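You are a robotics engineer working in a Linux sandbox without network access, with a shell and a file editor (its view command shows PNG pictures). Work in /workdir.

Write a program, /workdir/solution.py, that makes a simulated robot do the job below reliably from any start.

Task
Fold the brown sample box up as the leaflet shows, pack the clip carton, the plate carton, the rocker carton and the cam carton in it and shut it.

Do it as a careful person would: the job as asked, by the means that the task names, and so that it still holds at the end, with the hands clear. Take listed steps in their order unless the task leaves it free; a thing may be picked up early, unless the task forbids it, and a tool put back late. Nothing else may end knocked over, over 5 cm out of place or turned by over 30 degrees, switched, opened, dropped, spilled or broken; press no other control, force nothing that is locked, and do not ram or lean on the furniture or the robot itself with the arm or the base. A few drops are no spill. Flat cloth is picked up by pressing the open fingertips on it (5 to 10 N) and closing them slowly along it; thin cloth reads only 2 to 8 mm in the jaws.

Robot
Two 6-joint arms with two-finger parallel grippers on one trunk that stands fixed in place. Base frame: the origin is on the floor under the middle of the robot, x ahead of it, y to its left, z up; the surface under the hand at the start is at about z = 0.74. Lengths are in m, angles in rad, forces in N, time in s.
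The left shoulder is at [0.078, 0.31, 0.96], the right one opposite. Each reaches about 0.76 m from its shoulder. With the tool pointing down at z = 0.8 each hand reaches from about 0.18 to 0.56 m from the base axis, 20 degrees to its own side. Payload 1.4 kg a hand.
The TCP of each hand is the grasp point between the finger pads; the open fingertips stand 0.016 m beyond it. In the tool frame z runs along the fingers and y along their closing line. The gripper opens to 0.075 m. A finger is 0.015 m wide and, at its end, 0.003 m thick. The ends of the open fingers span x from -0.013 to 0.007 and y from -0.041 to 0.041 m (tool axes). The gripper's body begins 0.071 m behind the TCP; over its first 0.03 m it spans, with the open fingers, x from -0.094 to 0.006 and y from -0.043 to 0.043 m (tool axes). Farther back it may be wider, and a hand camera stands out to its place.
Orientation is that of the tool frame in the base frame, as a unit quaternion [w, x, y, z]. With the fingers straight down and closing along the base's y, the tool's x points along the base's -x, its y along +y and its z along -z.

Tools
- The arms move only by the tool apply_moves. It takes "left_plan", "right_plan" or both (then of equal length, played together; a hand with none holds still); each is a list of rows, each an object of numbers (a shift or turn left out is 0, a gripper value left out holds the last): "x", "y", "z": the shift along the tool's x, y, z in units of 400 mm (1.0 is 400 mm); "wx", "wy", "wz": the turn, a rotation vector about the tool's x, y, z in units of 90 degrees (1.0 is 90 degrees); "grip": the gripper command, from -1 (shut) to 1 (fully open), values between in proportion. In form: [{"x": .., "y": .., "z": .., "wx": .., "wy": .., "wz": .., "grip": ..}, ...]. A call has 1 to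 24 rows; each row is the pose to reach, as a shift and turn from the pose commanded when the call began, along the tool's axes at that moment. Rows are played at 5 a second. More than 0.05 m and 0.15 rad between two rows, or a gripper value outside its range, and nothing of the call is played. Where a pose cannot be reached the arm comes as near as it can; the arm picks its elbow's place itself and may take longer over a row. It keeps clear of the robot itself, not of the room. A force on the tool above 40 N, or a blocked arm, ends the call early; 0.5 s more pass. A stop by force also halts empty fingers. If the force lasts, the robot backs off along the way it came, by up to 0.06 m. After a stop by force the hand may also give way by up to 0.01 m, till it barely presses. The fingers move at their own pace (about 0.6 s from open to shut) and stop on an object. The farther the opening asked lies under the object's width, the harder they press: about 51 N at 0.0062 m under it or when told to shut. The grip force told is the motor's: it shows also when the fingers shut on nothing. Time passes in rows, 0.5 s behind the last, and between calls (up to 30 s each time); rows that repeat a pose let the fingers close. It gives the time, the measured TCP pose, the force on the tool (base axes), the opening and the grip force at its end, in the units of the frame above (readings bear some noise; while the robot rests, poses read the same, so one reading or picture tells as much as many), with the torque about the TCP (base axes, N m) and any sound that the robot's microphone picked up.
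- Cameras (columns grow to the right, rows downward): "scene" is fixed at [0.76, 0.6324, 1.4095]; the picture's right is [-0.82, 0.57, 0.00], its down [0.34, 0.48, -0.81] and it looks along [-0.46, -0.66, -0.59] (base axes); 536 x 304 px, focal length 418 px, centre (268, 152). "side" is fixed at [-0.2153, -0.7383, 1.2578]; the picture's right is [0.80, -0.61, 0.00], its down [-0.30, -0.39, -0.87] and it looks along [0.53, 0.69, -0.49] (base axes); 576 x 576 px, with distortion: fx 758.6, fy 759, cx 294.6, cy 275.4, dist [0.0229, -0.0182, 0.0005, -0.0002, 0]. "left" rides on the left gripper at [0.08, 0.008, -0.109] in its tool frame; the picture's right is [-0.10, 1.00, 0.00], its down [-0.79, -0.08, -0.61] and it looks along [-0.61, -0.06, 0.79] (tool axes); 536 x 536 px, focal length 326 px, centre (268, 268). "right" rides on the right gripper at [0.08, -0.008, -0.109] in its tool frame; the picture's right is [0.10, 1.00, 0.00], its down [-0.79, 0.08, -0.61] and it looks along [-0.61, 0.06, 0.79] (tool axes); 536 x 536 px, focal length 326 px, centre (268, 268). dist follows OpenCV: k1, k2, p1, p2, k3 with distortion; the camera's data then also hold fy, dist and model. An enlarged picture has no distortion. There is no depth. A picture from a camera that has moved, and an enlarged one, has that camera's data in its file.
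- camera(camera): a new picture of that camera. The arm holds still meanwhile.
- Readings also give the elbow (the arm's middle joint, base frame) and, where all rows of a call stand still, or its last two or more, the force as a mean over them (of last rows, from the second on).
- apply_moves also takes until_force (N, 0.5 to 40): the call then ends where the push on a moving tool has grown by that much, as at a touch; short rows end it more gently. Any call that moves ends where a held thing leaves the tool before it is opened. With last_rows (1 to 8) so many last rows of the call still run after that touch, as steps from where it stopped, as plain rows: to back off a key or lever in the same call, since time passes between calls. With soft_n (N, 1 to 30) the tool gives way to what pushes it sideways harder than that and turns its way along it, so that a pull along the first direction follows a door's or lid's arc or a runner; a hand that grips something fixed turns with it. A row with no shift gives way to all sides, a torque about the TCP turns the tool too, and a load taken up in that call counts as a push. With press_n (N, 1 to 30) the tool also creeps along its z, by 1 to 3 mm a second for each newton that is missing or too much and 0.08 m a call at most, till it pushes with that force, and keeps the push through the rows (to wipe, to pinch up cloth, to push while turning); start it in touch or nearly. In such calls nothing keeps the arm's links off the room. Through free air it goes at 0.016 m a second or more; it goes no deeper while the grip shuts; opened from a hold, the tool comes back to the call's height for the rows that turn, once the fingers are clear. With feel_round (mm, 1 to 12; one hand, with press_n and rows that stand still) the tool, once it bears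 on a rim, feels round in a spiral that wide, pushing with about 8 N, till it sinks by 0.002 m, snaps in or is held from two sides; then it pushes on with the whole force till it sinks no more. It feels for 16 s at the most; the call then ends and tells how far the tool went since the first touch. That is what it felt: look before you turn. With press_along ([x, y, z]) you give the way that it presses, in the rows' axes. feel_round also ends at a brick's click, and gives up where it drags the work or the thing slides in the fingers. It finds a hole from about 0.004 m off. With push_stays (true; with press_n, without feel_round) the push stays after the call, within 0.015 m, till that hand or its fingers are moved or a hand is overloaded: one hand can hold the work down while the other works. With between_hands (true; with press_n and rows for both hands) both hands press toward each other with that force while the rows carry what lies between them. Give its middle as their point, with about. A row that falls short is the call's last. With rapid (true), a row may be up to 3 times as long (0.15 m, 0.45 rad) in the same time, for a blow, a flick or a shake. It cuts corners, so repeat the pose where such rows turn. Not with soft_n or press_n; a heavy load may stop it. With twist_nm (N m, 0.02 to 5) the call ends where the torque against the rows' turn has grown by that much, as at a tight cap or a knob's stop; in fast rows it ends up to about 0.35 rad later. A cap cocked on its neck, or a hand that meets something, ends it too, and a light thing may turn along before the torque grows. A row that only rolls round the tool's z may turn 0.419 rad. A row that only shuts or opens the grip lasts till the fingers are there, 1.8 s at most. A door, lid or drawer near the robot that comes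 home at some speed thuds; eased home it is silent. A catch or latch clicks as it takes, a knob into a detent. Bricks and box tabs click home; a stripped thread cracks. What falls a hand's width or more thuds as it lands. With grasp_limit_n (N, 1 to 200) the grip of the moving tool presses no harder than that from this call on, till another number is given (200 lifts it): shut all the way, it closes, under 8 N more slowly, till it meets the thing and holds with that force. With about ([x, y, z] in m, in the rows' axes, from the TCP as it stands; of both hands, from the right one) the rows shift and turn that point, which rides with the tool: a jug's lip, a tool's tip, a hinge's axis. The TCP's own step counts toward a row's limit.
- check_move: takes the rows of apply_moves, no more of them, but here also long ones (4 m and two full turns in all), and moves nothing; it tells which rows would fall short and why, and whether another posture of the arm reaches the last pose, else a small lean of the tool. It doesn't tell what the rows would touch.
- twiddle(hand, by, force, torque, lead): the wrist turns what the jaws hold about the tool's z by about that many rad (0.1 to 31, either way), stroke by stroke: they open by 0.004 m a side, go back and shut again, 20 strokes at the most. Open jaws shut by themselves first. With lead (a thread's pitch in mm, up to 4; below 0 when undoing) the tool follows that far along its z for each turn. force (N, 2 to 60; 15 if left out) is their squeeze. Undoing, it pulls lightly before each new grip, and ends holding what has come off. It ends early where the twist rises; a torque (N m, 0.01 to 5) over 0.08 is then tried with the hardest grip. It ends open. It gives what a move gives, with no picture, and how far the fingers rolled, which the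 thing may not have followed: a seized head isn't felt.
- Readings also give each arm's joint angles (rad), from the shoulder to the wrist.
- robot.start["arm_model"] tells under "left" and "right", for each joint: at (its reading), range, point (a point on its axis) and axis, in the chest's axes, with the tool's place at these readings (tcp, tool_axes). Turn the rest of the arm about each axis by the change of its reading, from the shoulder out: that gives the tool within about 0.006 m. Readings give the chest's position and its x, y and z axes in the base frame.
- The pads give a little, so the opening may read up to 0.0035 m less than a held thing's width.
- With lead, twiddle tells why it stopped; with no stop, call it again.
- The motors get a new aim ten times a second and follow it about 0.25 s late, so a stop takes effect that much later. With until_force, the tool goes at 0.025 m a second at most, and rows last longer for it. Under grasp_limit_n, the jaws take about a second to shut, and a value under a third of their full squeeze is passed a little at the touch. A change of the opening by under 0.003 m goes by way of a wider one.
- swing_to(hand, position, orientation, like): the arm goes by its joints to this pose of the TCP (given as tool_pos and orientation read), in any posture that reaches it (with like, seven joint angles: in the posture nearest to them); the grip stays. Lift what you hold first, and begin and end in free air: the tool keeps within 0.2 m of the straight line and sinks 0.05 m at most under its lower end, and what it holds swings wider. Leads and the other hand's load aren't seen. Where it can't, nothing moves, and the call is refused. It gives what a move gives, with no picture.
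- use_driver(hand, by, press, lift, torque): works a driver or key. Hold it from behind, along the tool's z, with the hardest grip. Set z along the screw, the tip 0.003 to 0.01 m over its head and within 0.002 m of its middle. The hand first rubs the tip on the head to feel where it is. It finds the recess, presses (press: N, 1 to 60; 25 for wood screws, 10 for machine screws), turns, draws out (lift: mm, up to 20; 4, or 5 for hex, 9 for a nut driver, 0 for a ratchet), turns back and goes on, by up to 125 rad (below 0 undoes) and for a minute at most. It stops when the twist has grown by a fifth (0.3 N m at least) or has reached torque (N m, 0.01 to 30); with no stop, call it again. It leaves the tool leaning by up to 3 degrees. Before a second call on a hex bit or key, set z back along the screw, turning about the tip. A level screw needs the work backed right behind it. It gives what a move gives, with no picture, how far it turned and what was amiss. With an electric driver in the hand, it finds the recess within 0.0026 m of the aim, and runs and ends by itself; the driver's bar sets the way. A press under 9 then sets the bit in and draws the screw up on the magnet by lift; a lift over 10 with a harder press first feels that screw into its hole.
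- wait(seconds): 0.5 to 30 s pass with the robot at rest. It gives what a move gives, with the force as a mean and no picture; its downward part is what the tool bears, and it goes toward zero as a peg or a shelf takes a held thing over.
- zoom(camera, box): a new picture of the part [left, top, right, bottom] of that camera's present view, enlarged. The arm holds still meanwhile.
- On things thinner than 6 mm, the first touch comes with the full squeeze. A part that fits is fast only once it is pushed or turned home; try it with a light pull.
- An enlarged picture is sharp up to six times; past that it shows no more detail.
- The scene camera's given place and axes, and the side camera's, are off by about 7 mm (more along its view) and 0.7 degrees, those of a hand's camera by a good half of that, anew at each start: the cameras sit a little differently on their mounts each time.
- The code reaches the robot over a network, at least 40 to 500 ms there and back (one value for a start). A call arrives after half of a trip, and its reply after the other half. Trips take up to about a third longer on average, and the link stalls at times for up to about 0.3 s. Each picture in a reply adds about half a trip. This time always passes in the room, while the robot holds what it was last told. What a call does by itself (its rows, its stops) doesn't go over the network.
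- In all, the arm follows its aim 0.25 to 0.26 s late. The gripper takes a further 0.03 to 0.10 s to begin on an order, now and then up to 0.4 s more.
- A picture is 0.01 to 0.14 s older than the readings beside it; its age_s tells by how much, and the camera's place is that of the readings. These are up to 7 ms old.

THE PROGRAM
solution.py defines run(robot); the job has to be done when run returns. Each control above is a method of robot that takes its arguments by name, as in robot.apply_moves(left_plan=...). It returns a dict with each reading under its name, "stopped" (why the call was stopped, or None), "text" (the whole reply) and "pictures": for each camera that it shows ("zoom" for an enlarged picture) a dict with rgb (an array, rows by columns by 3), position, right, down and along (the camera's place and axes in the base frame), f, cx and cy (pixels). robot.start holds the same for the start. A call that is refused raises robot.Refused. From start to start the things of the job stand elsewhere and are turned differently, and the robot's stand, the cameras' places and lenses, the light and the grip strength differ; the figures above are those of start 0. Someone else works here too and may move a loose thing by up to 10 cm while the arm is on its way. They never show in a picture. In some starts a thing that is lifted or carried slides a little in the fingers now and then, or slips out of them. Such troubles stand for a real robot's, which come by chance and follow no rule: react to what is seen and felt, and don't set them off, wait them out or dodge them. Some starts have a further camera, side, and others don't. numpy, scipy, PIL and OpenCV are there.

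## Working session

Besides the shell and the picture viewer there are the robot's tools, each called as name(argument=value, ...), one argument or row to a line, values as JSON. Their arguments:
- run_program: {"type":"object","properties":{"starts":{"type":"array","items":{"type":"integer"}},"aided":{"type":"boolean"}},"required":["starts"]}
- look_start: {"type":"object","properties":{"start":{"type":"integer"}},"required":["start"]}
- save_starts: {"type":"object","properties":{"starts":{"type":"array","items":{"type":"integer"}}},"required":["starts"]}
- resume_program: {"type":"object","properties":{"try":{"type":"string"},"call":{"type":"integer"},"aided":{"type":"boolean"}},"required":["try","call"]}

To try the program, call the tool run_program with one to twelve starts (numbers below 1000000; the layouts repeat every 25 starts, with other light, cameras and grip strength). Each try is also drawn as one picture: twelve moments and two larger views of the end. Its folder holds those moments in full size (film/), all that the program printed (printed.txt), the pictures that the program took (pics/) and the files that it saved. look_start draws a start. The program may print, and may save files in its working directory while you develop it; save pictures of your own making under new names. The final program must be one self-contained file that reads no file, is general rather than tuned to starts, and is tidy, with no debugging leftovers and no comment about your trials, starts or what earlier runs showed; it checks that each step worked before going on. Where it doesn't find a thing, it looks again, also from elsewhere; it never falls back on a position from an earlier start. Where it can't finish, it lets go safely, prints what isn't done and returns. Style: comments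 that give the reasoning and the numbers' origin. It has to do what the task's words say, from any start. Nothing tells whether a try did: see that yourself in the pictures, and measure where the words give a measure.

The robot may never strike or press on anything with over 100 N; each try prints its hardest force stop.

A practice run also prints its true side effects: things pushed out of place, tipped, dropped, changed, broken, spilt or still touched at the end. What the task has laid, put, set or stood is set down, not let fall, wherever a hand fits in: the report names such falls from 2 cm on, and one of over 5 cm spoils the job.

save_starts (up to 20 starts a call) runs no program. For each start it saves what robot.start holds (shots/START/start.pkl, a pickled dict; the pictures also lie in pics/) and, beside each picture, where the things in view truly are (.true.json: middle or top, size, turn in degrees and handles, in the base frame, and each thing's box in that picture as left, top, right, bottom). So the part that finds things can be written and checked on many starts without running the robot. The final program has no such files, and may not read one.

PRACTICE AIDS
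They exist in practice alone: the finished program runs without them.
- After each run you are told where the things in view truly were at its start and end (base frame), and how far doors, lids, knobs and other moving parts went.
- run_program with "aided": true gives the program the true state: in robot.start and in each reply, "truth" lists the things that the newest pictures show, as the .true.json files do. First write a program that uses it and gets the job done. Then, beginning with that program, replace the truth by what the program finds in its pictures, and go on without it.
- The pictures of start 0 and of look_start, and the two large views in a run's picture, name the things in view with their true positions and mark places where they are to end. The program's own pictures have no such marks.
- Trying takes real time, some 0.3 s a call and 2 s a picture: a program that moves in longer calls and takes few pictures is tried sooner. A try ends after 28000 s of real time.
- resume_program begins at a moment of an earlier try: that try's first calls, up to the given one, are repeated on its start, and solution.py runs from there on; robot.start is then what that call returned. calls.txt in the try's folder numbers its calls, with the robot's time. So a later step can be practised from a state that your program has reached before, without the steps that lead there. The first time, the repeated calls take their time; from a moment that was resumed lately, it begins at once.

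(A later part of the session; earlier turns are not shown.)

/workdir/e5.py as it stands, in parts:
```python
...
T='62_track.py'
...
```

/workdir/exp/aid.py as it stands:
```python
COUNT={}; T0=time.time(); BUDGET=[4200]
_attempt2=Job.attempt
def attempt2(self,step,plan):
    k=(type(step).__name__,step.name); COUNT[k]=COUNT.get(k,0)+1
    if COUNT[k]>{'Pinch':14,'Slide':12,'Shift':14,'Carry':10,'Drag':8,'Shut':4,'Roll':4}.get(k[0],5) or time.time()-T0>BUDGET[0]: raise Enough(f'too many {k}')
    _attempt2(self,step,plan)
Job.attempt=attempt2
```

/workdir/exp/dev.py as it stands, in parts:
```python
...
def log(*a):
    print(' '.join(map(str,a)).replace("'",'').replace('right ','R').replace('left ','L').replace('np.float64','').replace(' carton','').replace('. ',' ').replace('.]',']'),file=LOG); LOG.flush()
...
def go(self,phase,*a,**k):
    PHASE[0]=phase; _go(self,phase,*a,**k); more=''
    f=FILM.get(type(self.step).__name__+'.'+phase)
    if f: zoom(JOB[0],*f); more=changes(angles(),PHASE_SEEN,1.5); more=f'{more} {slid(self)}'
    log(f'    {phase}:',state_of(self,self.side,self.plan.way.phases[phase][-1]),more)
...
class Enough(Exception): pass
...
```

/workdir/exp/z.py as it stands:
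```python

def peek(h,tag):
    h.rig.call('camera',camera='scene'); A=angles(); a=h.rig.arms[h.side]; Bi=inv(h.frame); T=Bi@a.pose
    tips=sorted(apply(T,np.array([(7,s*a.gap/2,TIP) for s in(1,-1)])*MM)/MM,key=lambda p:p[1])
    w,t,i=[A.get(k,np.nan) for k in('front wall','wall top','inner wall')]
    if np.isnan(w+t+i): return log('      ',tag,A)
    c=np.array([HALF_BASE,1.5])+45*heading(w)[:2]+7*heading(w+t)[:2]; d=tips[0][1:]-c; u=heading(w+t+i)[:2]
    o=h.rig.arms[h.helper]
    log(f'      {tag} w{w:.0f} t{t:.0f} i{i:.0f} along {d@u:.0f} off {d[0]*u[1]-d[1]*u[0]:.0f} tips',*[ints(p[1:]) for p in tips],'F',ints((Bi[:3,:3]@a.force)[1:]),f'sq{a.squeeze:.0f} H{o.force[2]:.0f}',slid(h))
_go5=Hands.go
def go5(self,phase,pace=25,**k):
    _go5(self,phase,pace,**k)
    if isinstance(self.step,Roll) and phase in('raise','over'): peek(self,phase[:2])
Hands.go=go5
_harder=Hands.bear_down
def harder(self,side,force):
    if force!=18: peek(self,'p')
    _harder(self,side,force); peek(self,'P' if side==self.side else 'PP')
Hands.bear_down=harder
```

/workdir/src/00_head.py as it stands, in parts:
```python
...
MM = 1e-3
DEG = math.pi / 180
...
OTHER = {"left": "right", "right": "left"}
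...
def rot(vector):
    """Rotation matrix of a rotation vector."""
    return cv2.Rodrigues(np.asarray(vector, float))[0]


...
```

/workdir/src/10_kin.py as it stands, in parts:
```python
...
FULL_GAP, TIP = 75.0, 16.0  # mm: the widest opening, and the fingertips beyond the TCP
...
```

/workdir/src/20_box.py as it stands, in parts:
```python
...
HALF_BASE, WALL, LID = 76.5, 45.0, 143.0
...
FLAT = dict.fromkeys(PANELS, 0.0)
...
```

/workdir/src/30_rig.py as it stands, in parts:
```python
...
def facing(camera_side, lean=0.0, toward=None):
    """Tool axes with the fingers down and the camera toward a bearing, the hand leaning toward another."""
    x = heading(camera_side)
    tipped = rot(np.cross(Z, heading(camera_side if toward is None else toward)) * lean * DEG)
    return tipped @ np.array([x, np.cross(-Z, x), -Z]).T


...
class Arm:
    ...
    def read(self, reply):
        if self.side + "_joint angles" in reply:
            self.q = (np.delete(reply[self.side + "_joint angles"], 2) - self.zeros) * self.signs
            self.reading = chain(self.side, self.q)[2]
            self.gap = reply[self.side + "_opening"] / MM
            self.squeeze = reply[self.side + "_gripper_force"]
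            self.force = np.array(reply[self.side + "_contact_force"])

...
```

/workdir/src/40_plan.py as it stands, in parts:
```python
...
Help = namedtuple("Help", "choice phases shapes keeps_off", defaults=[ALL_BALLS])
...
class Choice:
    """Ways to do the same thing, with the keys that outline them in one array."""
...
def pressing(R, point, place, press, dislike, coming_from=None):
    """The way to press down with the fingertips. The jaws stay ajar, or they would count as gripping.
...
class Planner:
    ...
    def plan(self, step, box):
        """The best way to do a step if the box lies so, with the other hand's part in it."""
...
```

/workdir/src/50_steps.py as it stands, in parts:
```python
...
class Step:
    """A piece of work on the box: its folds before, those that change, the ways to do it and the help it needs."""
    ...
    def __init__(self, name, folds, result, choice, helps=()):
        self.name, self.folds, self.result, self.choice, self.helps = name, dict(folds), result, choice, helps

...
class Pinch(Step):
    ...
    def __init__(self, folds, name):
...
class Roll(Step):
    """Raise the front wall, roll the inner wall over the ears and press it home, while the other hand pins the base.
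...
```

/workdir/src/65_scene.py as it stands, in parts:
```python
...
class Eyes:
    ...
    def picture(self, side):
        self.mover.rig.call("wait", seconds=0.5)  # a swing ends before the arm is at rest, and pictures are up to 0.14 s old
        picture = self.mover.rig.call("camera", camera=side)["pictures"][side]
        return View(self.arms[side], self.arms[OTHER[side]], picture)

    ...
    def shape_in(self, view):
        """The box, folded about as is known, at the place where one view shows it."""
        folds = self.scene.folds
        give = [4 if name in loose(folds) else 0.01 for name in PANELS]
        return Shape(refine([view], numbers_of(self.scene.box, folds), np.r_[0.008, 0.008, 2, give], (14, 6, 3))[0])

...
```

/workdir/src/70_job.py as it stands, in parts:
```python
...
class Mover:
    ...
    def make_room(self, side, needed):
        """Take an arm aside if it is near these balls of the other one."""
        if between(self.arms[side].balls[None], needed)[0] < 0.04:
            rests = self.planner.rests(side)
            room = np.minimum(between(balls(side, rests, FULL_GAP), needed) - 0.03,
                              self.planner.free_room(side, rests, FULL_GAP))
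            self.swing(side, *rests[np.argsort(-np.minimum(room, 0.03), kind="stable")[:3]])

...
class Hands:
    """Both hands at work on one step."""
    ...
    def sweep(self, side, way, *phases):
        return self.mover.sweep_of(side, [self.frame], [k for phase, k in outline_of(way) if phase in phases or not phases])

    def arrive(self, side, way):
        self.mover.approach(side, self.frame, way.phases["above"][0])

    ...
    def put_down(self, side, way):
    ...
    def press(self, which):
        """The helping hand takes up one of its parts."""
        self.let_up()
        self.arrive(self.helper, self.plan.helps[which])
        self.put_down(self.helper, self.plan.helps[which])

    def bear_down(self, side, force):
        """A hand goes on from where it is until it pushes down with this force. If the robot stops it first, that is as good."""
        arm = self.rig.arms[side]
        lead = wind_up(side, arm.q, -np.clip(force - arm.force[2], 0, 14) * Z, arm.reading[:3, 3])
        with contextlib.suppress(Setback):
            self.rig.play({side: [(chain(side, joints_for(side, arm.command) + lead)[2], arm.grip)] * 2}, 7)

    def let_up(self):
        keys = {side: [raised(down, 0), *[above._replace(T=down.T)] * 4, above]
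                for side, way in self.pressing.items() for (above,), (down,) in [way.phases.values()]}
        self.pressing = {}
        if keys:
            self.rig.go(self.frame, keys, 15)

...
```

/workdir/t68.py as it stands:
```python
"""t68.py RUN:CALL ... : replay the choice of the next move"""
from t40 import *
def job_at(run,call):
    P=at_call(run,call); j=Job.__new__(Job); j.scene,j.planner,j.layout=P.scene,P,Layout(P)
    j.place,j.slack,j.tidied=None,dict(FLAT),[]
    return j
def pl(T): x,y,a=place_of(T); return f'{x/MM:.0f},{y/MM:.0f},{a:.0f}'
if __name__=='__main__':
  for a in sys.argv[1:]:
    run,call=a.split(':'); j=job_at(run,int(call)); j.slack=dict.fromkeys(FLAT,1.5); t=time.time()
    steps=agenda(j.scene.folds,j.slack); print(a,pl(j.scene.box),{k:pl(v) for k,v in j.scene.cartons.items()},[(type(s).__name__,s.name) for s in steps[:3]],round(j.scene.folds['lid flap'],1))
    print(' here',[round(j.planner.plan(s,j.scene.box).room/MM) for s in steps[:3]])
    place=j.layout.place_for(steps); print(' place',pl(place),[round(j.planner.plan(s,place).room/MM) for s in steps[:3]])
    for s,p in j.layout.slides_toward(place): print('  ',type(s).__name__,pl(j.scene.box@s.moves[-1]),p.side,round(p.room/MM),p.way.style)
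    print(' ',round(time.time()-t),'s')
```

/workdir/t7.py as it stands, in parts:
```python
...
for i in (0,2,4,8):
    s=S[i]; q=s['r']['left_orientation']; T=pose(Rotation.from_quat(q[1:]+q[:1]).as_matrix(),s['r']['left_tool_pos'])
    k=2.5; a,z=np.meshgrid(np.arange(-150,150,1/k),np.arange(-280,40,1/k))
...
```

```bash
cd /workdir; cat > exp/w.py <<'EOF'

def seats_(tilt,xs):
    styles = itertools.product((-130, -110, -90, -70, -50, 50, 70, 90, 110, 130), range(-45, 46, 15), xs)
    out=[]
    for c,lean,x in styles:
        R=facing(c,lean,0); slope=math.atan(R[2,0]/R[1,0])
        out.append(pressing(rot(X*(tilt*DEG-slope))@R,(0,0,TIP),(x,HALF_BASE-5,WALL+4),30,abs(lean)*2e-4+abs(tilt*DEG-slope)*0.01))
    return Choice(out)
VAR=[0]
_ri=Roll.__init__
def ri(self,folds):
    _ri(self,folds)
    t=Help(seats_(10,(-62,62)),["held"],[FLAT])
    self.helps=[self.helps[0],t if VAR[0] else self.helps[1],t,Help(seats_(10,(0,)),["above"],[FLAT])][:3]
Roll.__init__=ri
_dis=Hands.dismiss
def dis(self,*ph):
    if isinstance(self.step,Roll) and self.clicked:
        peek(self,'var%d clicked'%VAR[0])
        if self.pressing.get(self.helper) is self.plan.helps[1]:
            self.bear_down(self.helper,36); peek(self,'36')
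        if not VAR[0]:
            self.go('eased',5); self.press(2); peek(self,'tilted'); self.bear_down(self.helper,36); peek(self,'tilted36')
    _dis(self,*ph)
Hands.dismiss=dis
_rr=Roll.run
def rr(self,hands):
    _rr(self,hands)
    if not hands.clicked: return
    peek(hands,'left')
    locked={**self.folds,**self.result}; hands.mover.scene.folds.update(self.result)
    for x in (-45,0):
        s=Step('front wall',locked,{},seats_(10,(x,))); p=hands.mover.planner.plan(s,hands.frame)
        if p.way is None: log('   no plan'); continue
        hands.mover.make_room(OTHER[p.side],hands.sweep(p.side,p.way)); hands.arrive(p.side,p.way)
        hands.frame=hands.eyes.shape_in(hands.eyes.picture(p.side)).box
        with contextlib.suppress(Setback): hands.put_down(p.side,p.way)
        peek(hands,f'alone {x} {p.side} {hands.rig.arms[p.side].force[2]:.0f}'); hands.bear_down(p.side,36); peek(hands,f'alone36 {hands.rig.arms[p.side].force[2]:.0f}'); hands.let_up(); peek(hands,'up')
    raise Enough('experiment over')
Roll.run=rr
_run9=run
def run(robot):
    VAR[0]=int(abs(robot.start['left_tool_pos'][0])*1e4+.5)%2
    _run9(robot)
EOF
./mk.sh src/*.py exp/dev.py exp/aid.py exp/x.py exp/z.py exp/w.py; grep -n "def run" -A22 exp/dev.py | cut -c1-150 | head -30; cat > t78.py <<'EOF'
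from t68 import *
import t40
g=t40.Roll.__init__.__globals__
g.update(peek=None,run=None); exec(open('exp/w.py').read(),g)
for run,call in (('078_start269',469),('078_start263',574),('078_start267',494)):
    j=job_at(run,call)
    for v in (0,1):
        g['VAR'][0]=v; p=j.planner.plan(Roll(j.scene.folds),j.scene.box); print(run,v,round(p.room/MM),[np.round(w.phases['down'][0].T[:3,[0,2]].T,2).tolist() for w in p.helps[1:]])
EOF
python3 t78.py 2>&1 | tail | cut -c1-220
```

```text
93:def run(robot):
94-    if not all(h in robot.start.get('pictures',{}) for h in SIDES):
95-        pics={}
96-        for h in SIDES: r=robot.camera(camera=h); pics[h]=r['pictures'][h]
97-        robot.start.update(robot.wait(seconds=0.5)); robot.start['pictures']=pics; EXTRA[0]=3
98-    take(robot.start); dump(kind='start',start=robot.start); t=time.time()
99-    try: _run(robot)
100-    except Enough as e: log('GAVE UP',e)
101-    except Exception: log(traceback.format_exc())
102-    log(f'end {NOW[0]:.0f}s real {time.time()-t:.0f}s calls {CALLS[0]}')
078_start269 0 12 [[[-0.62, -0.77, 0.17], [-0.26, 0.0, -0.97]], [[0.0, -0.98, -0.17], [-0.26, 0.17, -0.95]]]
078_start269 1 12 [[[0.0, -0.98, -0.17], [-0.26, 0.17, -0.95]], [[0.0, -0.98, -0.17], [-0.26, 0.17, -0.95]]]
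078_start263 0 8 [[[0.0, 1.0, -0.0], [-0.26, 0.0, -0.97]], [[0.0, 0.98, 0.17], [-0.26, 0.17, -0.95]]]
078_start263 1 8 [[[0.0, 0.98, 0.17], [-0.26, 0.17, -0.95]], [[0.0, 0.98, 0.17], [-0.26, 0.17, -0.95]]]
078_start267 0 7 [[[-0.62, 0.77, 0.17], [-0.26, 0.0, -0.97]], [[-0.62, 0.77, 0.14], [-0.26, -0.04, -0.97]]]
078_start267 1 7 [[[-0.62, 0.77, 0.14], [-0.26, -0.04, -0.97]], [[-0.62, 0.77, 0.14], [-0.26, -0.04, -0.97]]]
```

run_program(
  starts=[411,412,413,414,416,417,419,421],
  aided=true,
)

```text
start 411: the program ran to its end; ended at 900 s after 511 calls; force stops 0; side effects: none; picture: runs/080_start411/film.png
truly, at the start (base frame, m): brown sample box middle [0.326, -0.135, 0.741], turned 179.0 degrees; clip carton middle [0.424, 0.205, 0.75], turned -6.0 degrees; brown sample box inside top [0.326, -0.136, 0.743], turned 179.0 degrees; plate carton middle [0.568, 0.138, 0.75], turned 155.0 degrees; rocker carton middle [0.296, 0.133, 0.75], turned -175.0 degrees; cam carton middle [0.393, 0.101, 0.75], turned -72.0 degrees; brown sample box front wall middle [0.327, -0.035, 0.741], turned to -0.0 degrees (shut 90.0, open 0.0); brown sample box wall top middle [0.328, -0.009, 0.741], turned to -0.0 degrees (shut 90.0, open 0.0); brown sample box right side middle [0.227, -0.133, 0.741], turned to 0.0 degrees (shut 90.0, open 0.0); brown sample box right front ear middle [0.228, -0.032, 0.741], turned to -0.0 degrees (shut 90.0, open 0.0); brown sample box inner wall middle [0.328, 0.016, 0.741], turned to 0.0 degrees (shut 90.0, open 0.0); brown sample box left side middle [0.426, -0.136, 0.741], turned to 0.0 degrees (shut 90.0, open 0.0); brown sample box left front ear middle [0.426, -0.034, 0.741], turned to -0.0 degrees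 (shut 90.0, open 0.0); brown sample box back wall middle [0.325, -0.234, 0.741], turned to -0.0 degrees (shut 90.0, open 0.0); brown sample box right back ear middle [0.226, -0.232, 0.741], turned to 0.0 degrees (shut 90.0, open 0.0); brown sample box left back ear middle [0.424, -0.234, 0.741], turned to 0.0 degrees (shut 90.0, open 0.0)
truly, at the end (base frame, m): brown sample box middle [0.393, -0.117, 0.742], turned 162.0 degrees; clip carton middle [0.424, 0.205, 0.75], turned -6.0 degrees; brown sample box inside top [0.392, -0.119, 0.743], turned 162.0 degrees; plate carton middle [0.568, 0.138, 0.75], turned 155.0 degrees; rocker carton middle [0.296, 0.133, 0.75], turned -175.0 degrees; cam carton middle [0.313, 0.252, 0.75], turned 0.0 degrees; dimmer knob middle [0.33, 0.35, 0.747], turned -90.0 degrees; lamp lens middle [0.33, 0.41, 0.746], turned -90.0 degrees; brown sample box lid flap middle [0.304, -0.386, 0.742], turned to 0.0 degrees (shut 90.0, open 0.0); cap nut middle [0.265, 0.35, 0.748], turned -90.0 degrees; cap nut middle [0.265, 0.41, 0.748], turned -90.0 degrees; brown sample box lid middle [0.332, -0.301, 0.741], turned to 0.0 degrees (shut 90.0, open 0.0); rocker middle [0.405, 0.359, 0.747], turned -94.0 degrees; rocker middle [0.405, 0.415, 0.747], turned -87.0 degrees; rocker middle [0.405, 0.303, 0.747], turned -84.0 degrees; brown sample box left lid wing middle [0.416, -0.332, 0.742], turned to 0.2 degrees (shut 90.0, open 0.0)
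truly, parts that move: brown sample box front wall turns from 90 (shut) to 0 (open) degrees: -0 at the start, -0.1 to 93.7 on the way, 89.4 at the end; brown sample box wall top turns from 90 (shut) to 0 (open) degrees: -0 at the start, -0.1 to 94.1 on the way, 92.8 at the end; brown sample box right side turns from 90 (shut) to 0 (open) degrees: 0 at the start, 0 to 135 on the way, 89.7 at the end; brown sample box right front ear turns from 90 (shut) to 0 (open) degrees: -0 at the start, -1.1 to 160.3 on the way, 89.6 at the end; brown sample box inner wall turns from 90 (shut) to 0 (open) degrees: 0 at the start, 0 to 112.1 on the way, 86.3 at the end; brown sample box left side turns from 90 (shut) to 0 (open) degrees: 0 at the start, 0 to 120.1 on the way, 89.7 at the end; brown sample box left front ear turns from 90 (shut) to 0 (open) degrees: -0 at the start, -0 to 166 on the way, 89.6 at the end; brown sample box back wall turns from 90 (shut) to 0 (open) degrees: -0 at the start, -0.1 to 2.9 on the way, -0 at the end
Not done: the clip carton is not packed; the plate carton is not packed; the rocker carton is not packed; the cam carton is not packed; the right lid wing is not folded home; the left lid wing is not folded home; the lid flap is not folded home; the back wall is not folded home; the lid is not folded home

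start 412: the program ran to its end; ended at 1007 s after 609 calls; force stops 5, the hardest at 40 N; side effects: none; picture: runs/080_start412/film.png
truly, at the start (base frame, m): brown sample box middle [0.263, 0.242, 0.741], turned 180.0 degrees; clip carton middle [0.426, 0.407, 0.75], turned 130.0 degrees; brown sample box inside top [0.263, 0.24, 0.743], turned 180.0 degrees; plate carton middle [0.455, 0.228, 0.75], turned 55.0 degrees; rocker carton middle [0.545, 0.504, 0.75], turned -163.0 degrees; cam carton middle [0.289, 0.506, 0.75], turned -24.0 degrees; brown sample box lid middle [0.262, 0.049, 0.741], turned to 0.0 degrees (shut 90.0, open 0.0); brown sample box wall top middle [0.264, 0.367, 0.741], turned to -0.0 degrees (shut 90.0, open 0.0); brown sample box inner wall middle [0.264, 0.393, 0.741], turned to 0.0 degrees (shut 90.0, open 0.0); brown sample box front wall middle [0.264, 0.341, 0.741], turned to -0.0 degrees (shut 90.0, open 0.0); brown sample box lid flap middle [0.261, -0.041, 0.741], turned to 0.0 degrees (shut 90.0, open 0.0); brown sample box left lid wing middle [0.351, 0.045, 0.741], turned to 0.0 degrees (shut 90.0, open 0.0); brown sample box left front ear middle [0.363, 0.343, 0.741], turned to -0.0 degrees (shut 90.0, open 0.0); brown sample box right lid wing middle [0.173, 0.046, 0.741], turned to 0.0 degrees (shut 90.0, open 0.0); brown sample box back wall middle [0.262, 0.143, 0.741], turned to -0.0 degrees (shut 90.0, open 0.0); brown sample box right front ear middle [0.165, 0.344, 0.741], turned to -0.0 degrees (shut 90.0, open 0.0)
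truly, at the end (base frame, m): brown sample box middle [0.335, 0.031, 0.742], turned 141.0 degrees; clip carton middle [0.426, 0.407, 0.75], turned 130.0 degrees; brown sample box inside top [0.334, 0.029, 0.743], turned 141.0 degrees; plate carton middle [0.387, 0.492, 0.75], turned 1.0 degrees; rocker carton middle [0.545, 0.504, 0.75], turned -163.0 degrees; cam carton middle [0.289, 0.506, 0.75], turned -24.0 degrees; brown sample box left lid wing middle [0.28, -0.178, 0.742], turned to 0.3 degrees (shut 90.0, open 0.0); brown sample box right front ear middle [0.344, 0.118, 0.764], turned to 89.6 degrees (shut 90.0, open 0.0); brown sample box lid flap middle [0.156, -0.188, 0.742], turned to 0.4 degrees (shut 90.0, open 0.0); rocker middle [0.405, 0.603, 0.747], turned -84.0 degrees; brown sample box wall top middle [0.382, 0.088, 0.786], turned to 92.8 degrees (shut 90.0, open 0.0); brown sample box front wall middle [0.384, 0.09, 0.764], turned to 89.4 degrees (shut 90.0, open 0.0); brown sample box inner wall middle [0.379, 0.085, 0.764], turned to 86.3 degrees (shut 90.0, open 0.0); brown sample box lid middle [0.213, -0.119, 0.741], turned to 0.0 degrees (shut 90.0, open 0.0); brown sample box right side middle [0.276, 0.079, 0.764], turned to 89.7 degrees (shut 90.0, open 0.0); dimmer knob middle [0.33, 0.65, 0.747], turned -90.0 degrees
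truly, parts that move: brown sample box lid turns from 90 (shut) to 0 (open) degrees: 0 at the start, -0.1 to 0 on the way, 0 at the end; brown sample box wall top turns from 90 (shut) to 0 (open) degrees: -0 at the start, -0.1 to 93.9 on the way, 92.8 at the end; brown sample box inner wall turns from 90 (shut) to 0 (open) degrees: 0 at the start, 0 to 121 on the way, 86.3 at the end; brown sample box front wall turns from 90 (shut) to 0 (open) degrees: -0 at the start, -0.2 to 91.7 on the way, 89.4 at the end; brown sample box lid flap turns from 90 (shut) to 0 (open) degrees: 0 at the start, 0 to 0.6 on the way, 0.4 at the end; brown sample box left lid wing turns from 90 (shut) to 0 (open) degrees: 0 at the start, 0 to 0.5 on the way, 0.3 at the end; brown sample box left front ear turns from 90 (shut) to 0 (open) degrees: -0 at the start, -0.1 to 171.6 on the way, 89.6 at the end; brown sample box right lid wing turns from 90 (shut) to 0 (open) degrees: 0 at the start, 0 to 0.4 on the way, 0.3 at the end
Setback at the left side: stopped in row 3 (left hand): the force on the tool passed its limit at 40 N (the readings are from after the stop); the commanded pose is now the measured one
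Setback at the left side: stopped in row 5 (left hand): the force on the tool passed its limit at 40 N (the readings are from after the stop); the commanded pose is now the measured one
Setback at the left side: stopped in row 6 (left hand): the force on the tool passed its limit at 40 N (the readings are from after the stop); the commanded pose is now the measured one
Setback at the left side: stopped in row 6 (left hand): the force on the tool passed its limit at 40 N (the readings are from after the stop); the commanded pose is now the measured one
Setback at the left side: stopped in row 6 (left hand): the force on the tool passed its limit at 40 N (the readings are from after the stop); the commanded pose is now the measured one
Not done: the clip carton is not packed; the plate carton is not packed; the rocker carton is not packed; the cam carton is not packed; the right lid wing is not folded home; the left lid wing is not folded home; the lid flap is not folded home; the back wall is not folded home; the lid is not folded home

start 413: the program ran to its end; ended at 941 s after 565 calls; force stops 1, the hardest at 40 N; side effects: none; picture: runs/080_start413/film.png
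truly, at the start (base frame, m): brown sample box middle [0.391, -0.2, 0.741], turned -177.0 degrees; clip carton middle [0.417, 0.218, 0.75], turned -76.0 degrees; brown sample box inside top [0.391, -0.201, 0.743], turned -177.0 degrees; plate carton middle [0.458, 0.067, 0.75], turned 16.0 degrees; rocker carton middle [0.572, 0.124, 0.75], turned -51.0 degrees; cam carton middle [0.33, 0.174, 0.75], turned -157.0 degrees; brown sample box front wall middle [0.385, -0.101, 0.741], turned to -0.0 degrees (shut 90.0, open 0.0); brown sample box right side middle [0.292, -0.205, 0.741], turned to 0.0 degrees (shut 90.0, open 0.0); brown sample box wall top middle [0.384, -0.075, 0.741], turned to 0.0 degrees (shut 90.0, open 0.0); brown sample box right front ear middle [0.286, -0.104, 0.741], turned to -0.0 degrees (shut 90.0, open 0.0); brown sample box inner wall middle [0.382, -0.049, 0.741], turned to 0.0 degrees (shut 90.0, open 0.0); brown sample box left side middle [0.49, -0.194, 0.741], turned to 0.0 degrees (shut 90.0, open 0.0); cap nut middle [0.365, 0.35, 0.748], turned -90.0 degrees; brown sample box back wall middle [0.397, -0.299, 0.741], turned to -0.0 degrees (shut 90.0, open 0.0); brown sample box left front ear middle [0.484, -0.092, 0.741], turned to -0.0 degrees (shut 90.0, open 0.0); brown sample box right back ear middle [0.298, -0.304, 0.741], turned to 0.0 degrees (shut 90.0, open 0.0)
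truly, at the end (base frame, m): brown sample box middle [0.394, -0.172, 0.741], turned 177.0 degrees; clip carton middle [0.417, 0.218, 0.75], turned -76.0 degrees; brown sample box inside top [0.394, -0.174, 0.743], turned 177.0 degrees; plate carton middle [0.49, 0.176, 0.75], turned 0.0 degrees; rocker carton middle [0.572, 0.124, 0.75], turned -51.0 degrees; cam carton middle [0.33, 0.174, 0.75], turned -157.0 degrees; cap nut middle [0.365, 0.35, 0.748], turned -90.0 degrees; brown sample box right lid wing middle [0.295, -0.363, 0.742], turned to 0.3 degrees (shut 90.0, open 0.0); cap nut middle [0.365, 0.41, 0.748], turned -90.0 degrees; brown sample box lid middle [0.385, -0.365, 0.741], turned to -0.0 degrees (shut 90.0, open 0.0); brown sample box right back ear middle [0.339, -0.241, 0.764], turned to 93.3 degrees (shut 90.0, open 0.0); dimmer knob middle [0.43, 0.35, 0.747], turned -90.0 degrees; brown sample box lid flap middle [0.38, -0.454, 0.742], turned to 0.2 degrees (shut 90.0, open 0.0); lamp lens middle [0.43, 0.41, 0.746], turned -90.0 degrees; brown sample box back wall middle [0.389, -0.271, 0.741], turned to -0.0 degrees (shut 90.0, open 0.0); brown sample box left back ear middle [0.442, -0.246, 0.764], turned to 93.6 degrees (shut 90.0, open 0.0)
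truly, parts that move: brown sample box front wall turns from 90 (shut) to 0 (open) degrees: -0 at the start, -0.2 to 91.8 on the way, 89.4 at the end; brown sample box right side turns from 90 (shut) to 0 (open) degrees: 0 at the start, 0 to 132.2 on the way, 89.7 at the end; brown sample box wall top turns from 90 (shut) to 0 (open) degrees: 0 at the start, -0.2 to 93.9 on the way, 92.7 at the end; brown sample box right front ear turns from 90 (shut) to 0 (open) degrees: -0 at the start, -0 to 161.8 on the way, 89.6 at the end; brown sample box inner wall turns from 90 (shut) to 0 (open) degrees: 0 at the start, -0.5 to 122.3 on the way, 86.4 at the end; brown sample box left side turns from 90 (shut) to 0 (open) degrees: 0 at the start, 0 to 119.2 on the way, 89.7 at the end; brown sample box back wall turns from 90 (shut) to 0 (open) degrees: -0 at the start, -0.2 to 4.8 on the way, -0 at the end; brown sample box left front ear turns from 90 (shut) to 0 (open) degrees: -0 at the start, -0.4 to 171.3 on the way, 89.6 at the end
Setback at the right side: stopped in row 6 (right hand): the force on the tool passed its limit at 40 N (the readings are from after the stop); the commanded pose is now the measured one
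Not done: the clip carton is not packed; the plate carton is not packed; the rocker carton is not packed; the cam carton is not packed; the right lid wing is not folded home; the left lid wing is not folded home; the lid flap is not folded home; the back wall is not folded home; the lid is not folded home

start 414: the program ran to its end; ended at 986 s after 609 calls; force stops 1, the hardest at 40 N; side effects: none; picture: runs/080_start414/film.png
truly, at the start (base frame, m): brown sample box middle [0.347, -0.128, 0.741], turned 142.0 degrees; clip carton middle [0.693, 0.122, 0.75], turned -35.0 degrees; brown sample box inside top [0.346, -0.129, 0.743], turned 142.0 degrees; plate carton middle [0.598, 0.25, 0.75], turned 102.0 degrees; rocker carton middle [0.634, -0.027, 0.75], turned -162.0 degrees; cam carton middle [0.454, 0.073, 0.75], turned -49.0 degrees; brown sample box right side middle [0.27, -0.066, 0.741], turned to 0.0 degrees (shut 90.0, open 0.0); brown sample box front wall middle [0.409, -0.05, 0.741], turned to -0.0 degrees (shut 90.0, open 0.0); brown sample box right front ear middle [0.333, 0.013, 0.741], turned to -0.0 degrees (shut 90.0, open 0.0); brown sample box back wall middle [0.286, -0.206, 0.741], turned to -0.0 degrees (shut 90.0, open 0.0); brown sample box wall top middle [0.425, -0.03, 0.741], turned to -0.0 degrees (shut 90.0, open 0.0); brown sample box right back ear middle [0.209, -0.144, 0.741], turned to 0.0 degrees (shut 90.0, open 0.0); brown sample box left side middle [0.425, -0.189, 0.741], turned to 0.0 degrees (shut 90.0, open 0.0); brown sample box inner wall middle [0.441, -0.009, 0.741], turned to 0.0 degrees (shut 90.0, open 0.0); brown sample box left front ear middle [0.488, -0.109, 0.741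], turned to -0.0 degrees (shut 90.0, open 0.0); brown sample box left back ear middle [0.364, -0.267, 0.741], turned to 0.0 degrees (shut 90.0, open 0.0)
truly, at the end (base frame, m): brown sample box middle [0.353, -0.09, 0.741], turned 151.0 degrees; clip carton middle [0.693, 0.122, 0.75], turned -35.0 degrees; brown sample box inside top [0.352, -0.092, 0.743], turned 151.0 degrees; plate carton middle [0.598, 0.25, 0.75], turned 102.0 degrees; rocker carton middle [0.634, -0.027, 0.75], turned -162.0 degrees; cam carton middle [0.51, 0.251, 0.75], turned 1.0 degrees; brown sample box left lid wing middle [0.336, -0.305, 0.742], turned to 0.1 degrees (shut 90.0, open 0.0); brown sample box lid flap middle [0.217, -0.338, 0.741], turned to 0.0 degrees (shut 90.0, open 0.0); brown sample box lid middle [0.26, -0.26, 0.741], turned to 0.0 degrees (shut 90.0, open 0.0); leaflet middle [0.531, -0.305, 0.873], turned -135.0 degrees; brown sample box left back ear middle [0.363, -0.178, 0.764], turned to 92.5 degrees (shut 90.0, open 0.0); brown sample box back wall middle [0.305, -0.177, 0.741], turned to -0.0 degrees (shut 90.0, open 0.0); brown sample box right lid wing middle [0.18, -0.219, 0.742], turned to 0.1 degrees (shut 90.0, open 0.0); brown sample box right back ear middle [0.273, -0.129, 0.764], turned to 92.8 degrees (shut 90.0, open 0.0); brown sample box left side middle [0.42, -0.127, 0.764], turned to 89.7 degrees (shut 90.0, open 0.0); brown sample box right side middle [0.286, -0.054, 0.764], turned to 89.7 degrees (shut 90.0, open 0.0)
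truly, parts that move: brown sample box right side turns from 90 (shut) to 0 (open) degrees: 0 at the start, 0 to 132.1 on the way, 89.7 at the end; brown sample box front wall turns from 90 (shut) to 0 (open) degrees: -0 at the start, -0.2 to 91.9 on the way, 89.4 at the end; brown sample box right front ear turns from 90 (shut) to 0 (open) degrees: -0 at the start, -0 to 165.1 on the way, 89.6 at the end; brown sample box back wall turns from 90 (shut) to 0 (open) degrees: -0 at the start, -0.1 to 0.2 on the way, -0 at the end; brown sample box wall top turns from 90 (shut) to 0 (open) degrees: -0 at the start, -0.1 to 94 on the way, 92.4 at the end; brown sample box right back ear turns from 90 (shut) to 0 (open) degrees: 0 at the start, 0 to 172 on the way, 92.8 at the end; brown sample box left side turns from 90 (shut) to 0 (open) degrees: 0 at the start, 0 to 121 on the way, 89.7 at the end; brown sample box inner wall turns from 90 (shut) to 0 (open) degrees: 0 at the start, -0.4 to 121.8 on the way, 86.7 at the end
Setback at the right side: stopped in row 6 (right hand): the force on the tool passed its limit at 40 N (the readings are from after the stop); the commanded pose is now the measured one
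Not done: the clip carton is not packed; the plate carton is not packed; the rocker carton is not packed; the cam carton is not packed; the right lid wing is not folded home; the left lid wing is not folded home; the lid flap is not folded home; the back wall is not folded home; the lid is not folded home

start 416: the program ran to its end; ended at 1231 s after 601 calls; force stops 0; side effects: none; picture: runs/080_start416/film.png
truly, at the start (base frame, m): brown sample box middle [0.306, -0.087, 0.741], turned 120.0 degrees; clip carton middle [0.566, 0.257, 0.75], turned 39.0 degrees; brown sample box inside top [0.305, -0.088, 0.743], turned 120.0 degrees; plate carton middle [0.496, 0.146, 0.75], turned 88.0 degrees; rocker carton middle [0.654, -0.031, 0.75], turned 163.0 degrees; cam carton middle [0.387, 0.129, 0.75], turned 162.0 degrees; brown sample box right front ear middle [0.345, 0.05, 0.741], turned to -0.0 degrees (shut 90.0, open 0.0); brown sample box right side middle [0.256, -0.001, 0.741], turned to 0.0 degrees (shut 90.0, open 0.0); brown sample box back wall middle [0.221, -0.137, 0.741], turned to -0.0 degrees (shut 90.0, open 0.0); brown sample box right back ear middle [0.171, -0.051, 0.741], turned to 0.0 degrees (shut 90.0, open 0.0); brown sample box inner wall middle [0.437, -0.011, 0.741], turned to 0.0 degrees (shut 90.0, open 0.0); brown sample box front wall middle [0.392, -0.037, 0.741], turned to -0.0 degrees (shut 90.0, open 0.0); brown sample box wall top middle [0.415, -0.024, 0.741], turned to -0.0 degrees (shut 90.0, open 0.0); brown sample box left side middle [0.356, -0.173, 0.741], turned to 0.0 degrees (shut 90.0, open 0.0); brown sample box left back ear middle [0.271, -0.222, 0.741], turned to 0.0 degrees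 (shut 90.0, open 0.0); brown sample box lid middle [0.139, -0.184, 0.741], turned to 0.0 degrees (shut 90.0, open 0.0)
truly, at the end (base frame, m): brown sample box middle [0.337, -0.086, 0.742], turned 141.0 degrees; clip carton middle [0.566, 0.257, 0.75], turned 39.0 degrees; brown sample box inside top [0.336, -0.087, 0.743], turned 141.0 degrees; plate carton middle [0.581, 0.147, 0.75], turned -180.0 degrees; rocker carton middle [0.654, -0.031, 0.75], turned 163.0 degrees; cam carton middle [0.551, 0.039, 0.75], turned 134.0 degrees; leaflet middle [0.471, -0.311, 0.873], turned -129.0 degrees; brown sample box left lid wing middle [0.283, -0.295, 0.742], turned to 0.2 degrees (shut 90.0, open 0.0); brown sample box left back ear middle [0.332, -0.174, 0.764], turned to 93.0 degrees (shut 90.0, open 0.0); brown sample box lid middle [0.215, -0.236, 0.741], turned to 0.0 degrees (shut 90.0, open 0.0); brown sample box lid flap middle [0.159, -0.306, 0.742], turned to 0.0 degrees (shut 90.0, open 0.0); brown sample box back wall middle [0.275, -0.163, 0.742], turned to -0.0 degrees (shut 90.0, open 0.0); brown sample box left side middle [0.397, -0.134, 0.764], turned to 89.7 degrees (shut 90.0, open 0.0); brown sample box right back ear middle [0.252, -0.109, 0.764], turned to 93.7 degrees (shut 90.0, open 0.0); brown sample box right lid wing middle [0.144, -0.182, 0.742], turned to 0.1 degrees (shut 90.0, open 0.0); cap nut middle [0.612, 0.308, 0.748], turned -135.0 degrees
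truly, parts that move: brown sample box right front ear turns from 90 (shut) to 0 (open) degrees: -0 at the start, -0.2 to 169.8 on the way, 89.6 at the end; brown sample box right side turns from 90 (shut) to 0 (open) degrees: 0 at the start, 0 to 133.6 on the way, 89.7 at the end; brown sample box back wall turns from 90 (shut) to 0 (open) degrees: -0 at the start, -0.4 to 0.2 on the way, -0 at the end; brown sample box right back ear turns from 90 (shut) to 0 (open) degrees: 0 at the start, -0.2 to 172 on the way, 93.7 at the end; brown sample box inner wall turns from 90 (shut) to 0 (open) degrees: 0 at the start, 0 to 122.4 on the way, 86 at the end; brown sample box front wall turns from 90 (shut) to 0 (open) degrees: -0 at the start, -0.1 to 91.9 on the way, 89.4 at the end; brown sample box wall top turns from 90 (shut) to 0 (open) degrees: -0 at the start, -0.1 to 94 on the way, 93 at the end; brown sample box left side turns from 90 (shut) to 0 (open) degrees: 0 at the start, 0 to 131.9 on the way, 89.7 at the end
Not done: the clip carton is not packed; the plate carton is not packed; the rocker carton is not packed; the cam carton is not packed; the right lid wing is not folded home; the left lid wing is not folded home; the lid flap is not folded home; the back wall is not folded home; the lid is not folded home

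start 417: the program ran to its end; ended at 1011 s after 582 calls; force stops 0; side effects: none; picture: runs/080_start417/film.png
truly, at the start (base frame, m): brown sample box middle [0.362, -0.13, 0.741], turned 109.0 degrees; clip carton middle [0.672, -0.092, 0.75], turned 47.0 degrees; brown sample box inside top [0.36, -0.131, 0.743], turned 109.0 degrees; plate carton middle [0.589, -0.076, 0.75], turned 131.0 degrees; rocker carton middle [0.701, 0.075, 0.75], turned -40.0 degrees; cam carton middle [0.6, 0.084, 0.75], turned 87.0 degrees; brown sample box left back ear middle [0.3, -0.255, 0.741], turned to 0.0 degrees (shut 90.0, open 0.0); brown sample box left side middle [0.394, -0.224, 0.741], turned to -0.0 degrees (shut 90.0, open 0.0); brown sample box back wall middle [0.268, -0.162, 0.741], turned to -0.0 degrees (shut 90.0, open 0.0); brown sample box left lid wing middle [0.205, -0.277, 0.741], turned to 0.0 degrees (shut 90.0, open 0.0); brown sample box left front ear middle [0.49, -0.191, 0.741], turned to -0.0 degrees (shut 90.0, open 0.0); brown sample box lid middle [0.179, -0.192, 0.741], turned to -0.0 degrees (shut 90.0, open 0.0); brown sample box front wall middle [0.456, -0.098, 0.741], turned to -0.0 degrees (shut 90.0, open 0.0); brown sample box right back ear middle [0.237, -0.068, 0.741], turned to 0.0 degrees (shut 90.0, open 0.0); brown sample box right side middle [0.33, -0.036, 0.741], turned to -0.0 degrees (shut 90.0, open 0.0); brown sample box wall top middle [0.481, -0.09, 0.741], turned to -0.0 degrees (shut 90.0, open 0.0)
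truly, at the end (base frame, m): brown sample box middle [0.355, -0.09, 0.741], turned 150.0 degrees; clip carton middle [0.672, -0.092, 0.75], turned 47.0 degrees; brown sample box inside top [0.354, -0.091, 0.743], turned 150.0 degrees; plate carton middle [0.517, 0.132, 0.75], turned -180.0 degrees; rocker carton middle [0.701, 0.075, 0.75], turned -40.0 degrees; cam carton middle [0.6, 0.084, 0.75], turned 87.0 degrees; leaflet middle [0.476, -0.45, 0.873], turned -145.0 degrees; brown sample box left lid wing middle [0.335, -0.304, 0.742], turned to 0.0 degrees (shut 90.0, open 0.0); brown sample box lid flap middle [0.215, -0.335, 0.741], turned to 0.0 degrees (shut 90.0, open 0.0); brown sample box lid middle [0.259, -0.258, 0.741], turned to 0.0 degrees (shut 90.0, open 0.0); brown sample box left back ear middle [0.364, -0.177, 0.764], turned to 93.6 degrees (shut 90.0, open 0.0); brown sample box back wall middle [0.306, -0.176, 0.741], turned to -0.0 degrees (shut 90.0, open 0.0); brown sample box right lid wing middle [0.18, -0.216, 0.742], turned to 0.1 degrees (shut 90.0, open 0.0); brown sample box right back ear middle [0.275, -0.127, 0.764], turned to 91.6 degrees (shut 90.0, open 0.0); brown sample box left side middle [0.421, -0.128, 0.764], turned to 89.7 degrees (shut 90.0, open 0.0); brown sample box right side middle [0.288, -0.052, 0.764], turned to 89.7 degrees (shut 90.0, open 0.0)
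truly, parts that move: brown sample box left back ear turns from 90 (shut) to 0 (open) degrees: 0 at the start, -0.1 to 172 on the way, 93.6 at the end; brown sample box left side turns from 90 (shut) to 0 (open) degrees: -0 at the start, -0 to 133 on the way, 89.7 at the end; brown sample box back wall turns from 90 (shut) to 0 (open) degrees: -0 at the start, -0.6 to 1.8 on the way, -0 at the end; brown sample box left lid wing turns from 90 (shut) to 0 (open) degrees: 0 at the start, 0 to 0 on the way, 0 at the end; brown sample box left front ear turns from 90 (shut) to 0 (open) degrees: -0 at the start, -0.5 to 168.6 on the way, 89.6 at the end; brown sample box lid turns from 90 (shut) to 0 (open) degrees: -0 at the start, -0.2 to 0.1 on the way, 0 at the end; brown sample box front wall turns from 90 (shut) to 0 (open) degrees: -0 at the start, -0.2 to 93.2 on the way, 89.4 at the end; brown sample box right back ear turns from 90 (shut) to 0 (open) degrees: 0 at the start, -0.6 to 171.6 on the way, 91.6 at the end
Not done: the clip carton is not packed; the plate carton is not packed; the rocker carton is not packed; the cam carton is not packed; the right lid wing is not folded home; the left lid wing is not folded home; the lid flap is not folded home; the back wall is not folded home; the lid is not folded home

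start 419: the program ran to its end; ended at 1061 s after 591 calls; force stops 0; side effects: none; picture: runs/080_start419/film.png
truly, at the start (base frame, m): brown sample box middle [0.29, -0.101, 0.741], turned 121.0 degrees; clip carton middle [0.6, 0.234, 0.75], turned 161.0 degrees; brown sample box inside top [0.289, -0.102, 0.743], turned 121.0 degrees; plate carton middle [0.503, 0.085, 0.75], turned 7.0 degrees; rocker carton middle [0.567, 0.145, 0.75], turned 55.0 degrees; cam carton middle [0.437, 0.171, 0.75], turned 115.0 degrees; brown sample box right side middle [0.24, -0.016, 0.741], turned to 0.0 degrees (shut 90.0, open 0.0); brown sample box front wall middle [0.376, -0.051, 0.741], turned to -0.0 degrees (shut 90.0, open 0.0); brown sample box right front ear middle [0.328, 0.036, 0.741], turned to -0.0 degrees (shut 90.0, open 0.0); brown sample box right back ear middle [0.155, -0.066, 0.741], turned to 0.0 degrees (shut 90.0, open 0.0); brown sample box back wall middle [0.205, -0.152, 0.741], turned to -0.0 degrees (shut 90.0, open 0.0); brown sample box wall top middle [0.398, -0.037, 0.741], turned to -0.0 degrees (shut 90.0, open 0.0); brown sample box left side middle [0.341, -0.186, 0.741], turned to 0.0 degrees (shut 90.0, open 0.0); brown sample box inner wall middle [0.42, -0.024, 0.741], turned to 0.0 degrees (shut 90.0, open 0.0); brown sample box left front ear middle [0.428, -0.135, 0.741], turned to -0.0 degrees (shut 90.0, open 0.0); brown sample box left back ear middle [0.256, -0.236, 0.741], turned to 0.0 degrees (shut 90.0, open 0.0)
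truly, at the end (base frame, m): brown sample box middle [0.357, -0.056, 0.742], turned 142.0 degrees; clip carton middle [0.6, 0.234, 0.75], turned 161.0 degrees; brown sample box inside top [0.356, -0.058, 0.743], turned 142.0 degrees; plate carton middle [0.506, 0.252, 0.75], turned 1.0 degrees; rocker carton middle [0.567, 0.145, 0.75], turned 55.0 degrees; cam carton middle [0.496, -0.14, 0.75], turned 135.0 degrees; leaflet middle [0.471, -0.345, 0.873], turned -138.0 degrees; brown sample box left lid wing middle [0.307, -0.266, 0.742], turned to 0.2 degrees (shut 90.0, open 0.0); brown sample box lid flap middle [0.183, -0.279, 0.741], turned to 0.0 degrees (shut 90.0, open 0.0); brown sample box lid middle [0.238, -0.209, 0.741], turned to 0.0 degrees (shut 90.0, open 0.0); brown sample box left back ear middle [0.353, -0.145, 0.764], turned to 92.9 degrees (shut 90.0, open 0.0); brown sample box back wall middle [0.296, -0.135, 0.742], turned to -0.0 degrees (shut 90.0, open 0.0); brown sample box right lid wing middle [0.166, -0.156, 0.742], turned to 0.1 degrees (shut 90.0, open 0.0); brown sample box left side middle [0.417, -0.104, 0.764], turned to 89.7 degrees (shut 90.0, open 0.0); brown sample box right back ear middle [0.273, -0.082, 0.764], turned to 92.8 degrees (shut 90.0, open 0.0); cap nut middle [0.612, 0.308, 0.748], turned -135.0 degrees
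truly, parts that move: brown sample box right side turns from 90 (shut) to 0 (open) degrees: 0 at the start, 0 to 132.7 on the way, 89.7 at the end; brown sample box front wall turns from 90 (shut) to 0 (open) degrees: -0 at the start, -0.2 to 92 on the way, 89.4 at the end; brown sample box right front ear turns from 90 (shut) to 0 (open) degrees: -0 at the start, -0 to 171 on the way, 89.6 at the end; brown sample box right back ear turns from 90 (shut) to 0 (open) degrees: 0 at the start, 0 to 172 on the way, 92.8 at the end; brown sample box back wall turns from 90 (shut) to 0 (open) degrees: -0 at the start, -0.4 to 0.2 on the way, -0 at the end; brown sample box wall top turns from 90 (shut) to 0 (open) degrees: -0 at the start, -0.1 to 94.3 on the way, 93.1 at the end; brown sample box left side turns from 90 (shut) to 0 (open) degrees: 0 at the start, 0 to 124.3 on the way, 89.7 at the end; brown sample box inner wall turns from 90 (shut) to 0 (open) degrees: 0 at the start, -0.1 to 121.8 on the way, 86 at the end
Not done: the clip carton is not packed; the plate carton is not packed; the rocker carton is not packed; the cam carton is not packed; the right lid wing is not folded home; the left lid wing is not folded home; the lid flap is not folded home; the back wall is not folded home; the lid is not folded home

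start 421: the program ran to its end; ended at 1296 s after 660 calls; force stops 1, the hardest at 40 N; side effects: none; picture: runs/080_start421/film.png
truly, at the start (base frame, m): brown sample box middle [0.385, -0.226, 0.741], turned -164.0 degrees; clip carton middle [0.357, 0.204, 0.75], turned 143.0 degrees; brown sample box inside top [0.386, -0.228, 0.743], turned -164.0 degrees; plate carton middle [0.367, 0.078, 0.75], turned 55.0 degrees; rocker carton middle [0.68, 0.02, 0.75], turned -153.0 degrees; cam carton middle [0.472, 0.021, 0.75], turned 135.0 degrees; brown sample box front wall middle [0.358, -0.13, 0.741], turned to -0.0 degrees (shut 90.0, open 0.0); brown sample box wall top middle [0.351, -0.106, 0.741], turned to 0.0 degrees (shut 90.0, open 0.0); brown sample box inner wall middle [0.344, -0.081, 0.741], turned to 0.0 degrees (shut 90.0, open 0.0); brown sample box right front ear middle [0.262, -0.155, 0.741], turned to -0.0 degrees (shut 90.0, open 0.0); brown sample box right side middle [0.29, -0.253, 0.741], turned to 0.0 degrees (shut 90.0, open 0.0); brown sample box left front ear middle [0.452, -0.101, 0.741], turned to -0.0 degrees (shut 90.0, open 0.0); brown sample box left side middle [0.48, -0.199, 0.741], turned to 0.0 degrees (shut 90.0, open 0.0); brown sample box back wall middle [0.412, -0.321, 0.741], turned to -0.0 degrees (shut 90.0, open 0.0); brown sample box right back ear middle [0.317, -0.348, 0.741], turned to 0.0 degrees (shut 90.0, open 0.0); brown sample box left back ear middle [0.507, -0.294, 0.741], turned to 0.0 degrees (shut 90.0, open 0.0)
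truly, at the end (base frame, m): brown sample box middle [0.381, -0.179, 0.742], turned 151.0 degrees; clip carton middle [0.328, 0.297, 0.75], turned -135.0 degrees; brown sample box inside top [0.38, -0.181, 0.743], turned 151.0 degrees; plate carton middle [0.435, 0.297, 0.75], turned 135.0 degrees; rocker carton middle [0.68, 0.02, 0.75], turned -153.0 degrees; cam carton middle [0.566, 0.239, 0.75], turned -180.0 degrees; cap nut middle [0.365, 0.35, 0.748], turned -90.0 degrees; cap nut middle [0.365, 0.41, 0.748], turned -90.0 degrees; brown sample box left lid wing middle [0.362, -0.394, 0.742], turned to 0.2 degrees (shut 90.0, open 0.0); brown sample box lid middle [0.286, -0.347, 0.741], turned to 0.0 degrees (shut 90.0, open 0.0); brown sample box left back ear middle [0.39, -0.266, 0.764], turned to 93.9 degrees (shut 90.0, open 0.0); dimmer knob middle [0.43, 0.35, 0.747], turned -90.0 degrees; brown sample box lid flap middle [0.242, -0.425, 0.742], turned to 0.0 degrees (shut 90.0, open 0.0); lamp lens middle [0.43, 0.41, 0.746], turned -90.0 degrees; brown sample box back wall middle [0.332, -0.266, 0.742], turned to -0.0 degrees (shut 90.0, open 0.0); brown sample box right back ear middle [0.301, -0.216, 0.764], turned to 94.4 degrees (shut 90.0, open 0.0)
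truly, parts that move: brown sample box front wall turns from 90 (shut) to 0 (open) degrees: -0 at the start, -0.2 to 90.7 on the way, 89.4 at the end; brown sample box wall top turns from 90 (shut) to 0 (open) degrees: 0 at the start, 0 to 94.2 on the way, 93.1 at the end; brown sample box inner wall turns from 90 (shut) to 0 (open) degrees: 0 at the start, 0 to 122.4 on the way, 86 at the end; brown sample box right front ear turns from 90 (shut) to 0 (open) degrees: -0 at the start, -0 to 159.1 on the way, 89.6 at the end; brown sample box right side turns from 90 (shut) to 0 (open) degrees: 0 at the start, 0 to 129.2 on the way, 89.7 at the end; brown sample box left front ear turns from 90 (shut) to 0 (open) degrees: -0 at the start, -0 to 166.5 on the way, 89.6 at the end; brown sample box left side turns from 90 (shut) to 0 (open) degrees: 0 at the start, 0 to 131.2 on the way, 89.8 at the end; brown sample box back wall turns from 90 (shut) to 0 (open) degrees: -0 at the start, -0.3 to 0.3 on the way, -0 at the end
Setback at the box: stopped in row 7 (left hand): the force on the tool passed its limit at 40 N (the readings are from after the stop); the commanded pose is now the measured one
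Not done: the clip carton is not packed; the plate carton is not packed; the rocker carton is not packed; the cam carton is not packed; the right lid wing is not folded home; the left lid wing is not folded home; the lid flap is not folded home; the back wall is not folded home; the lid is not folded home
```

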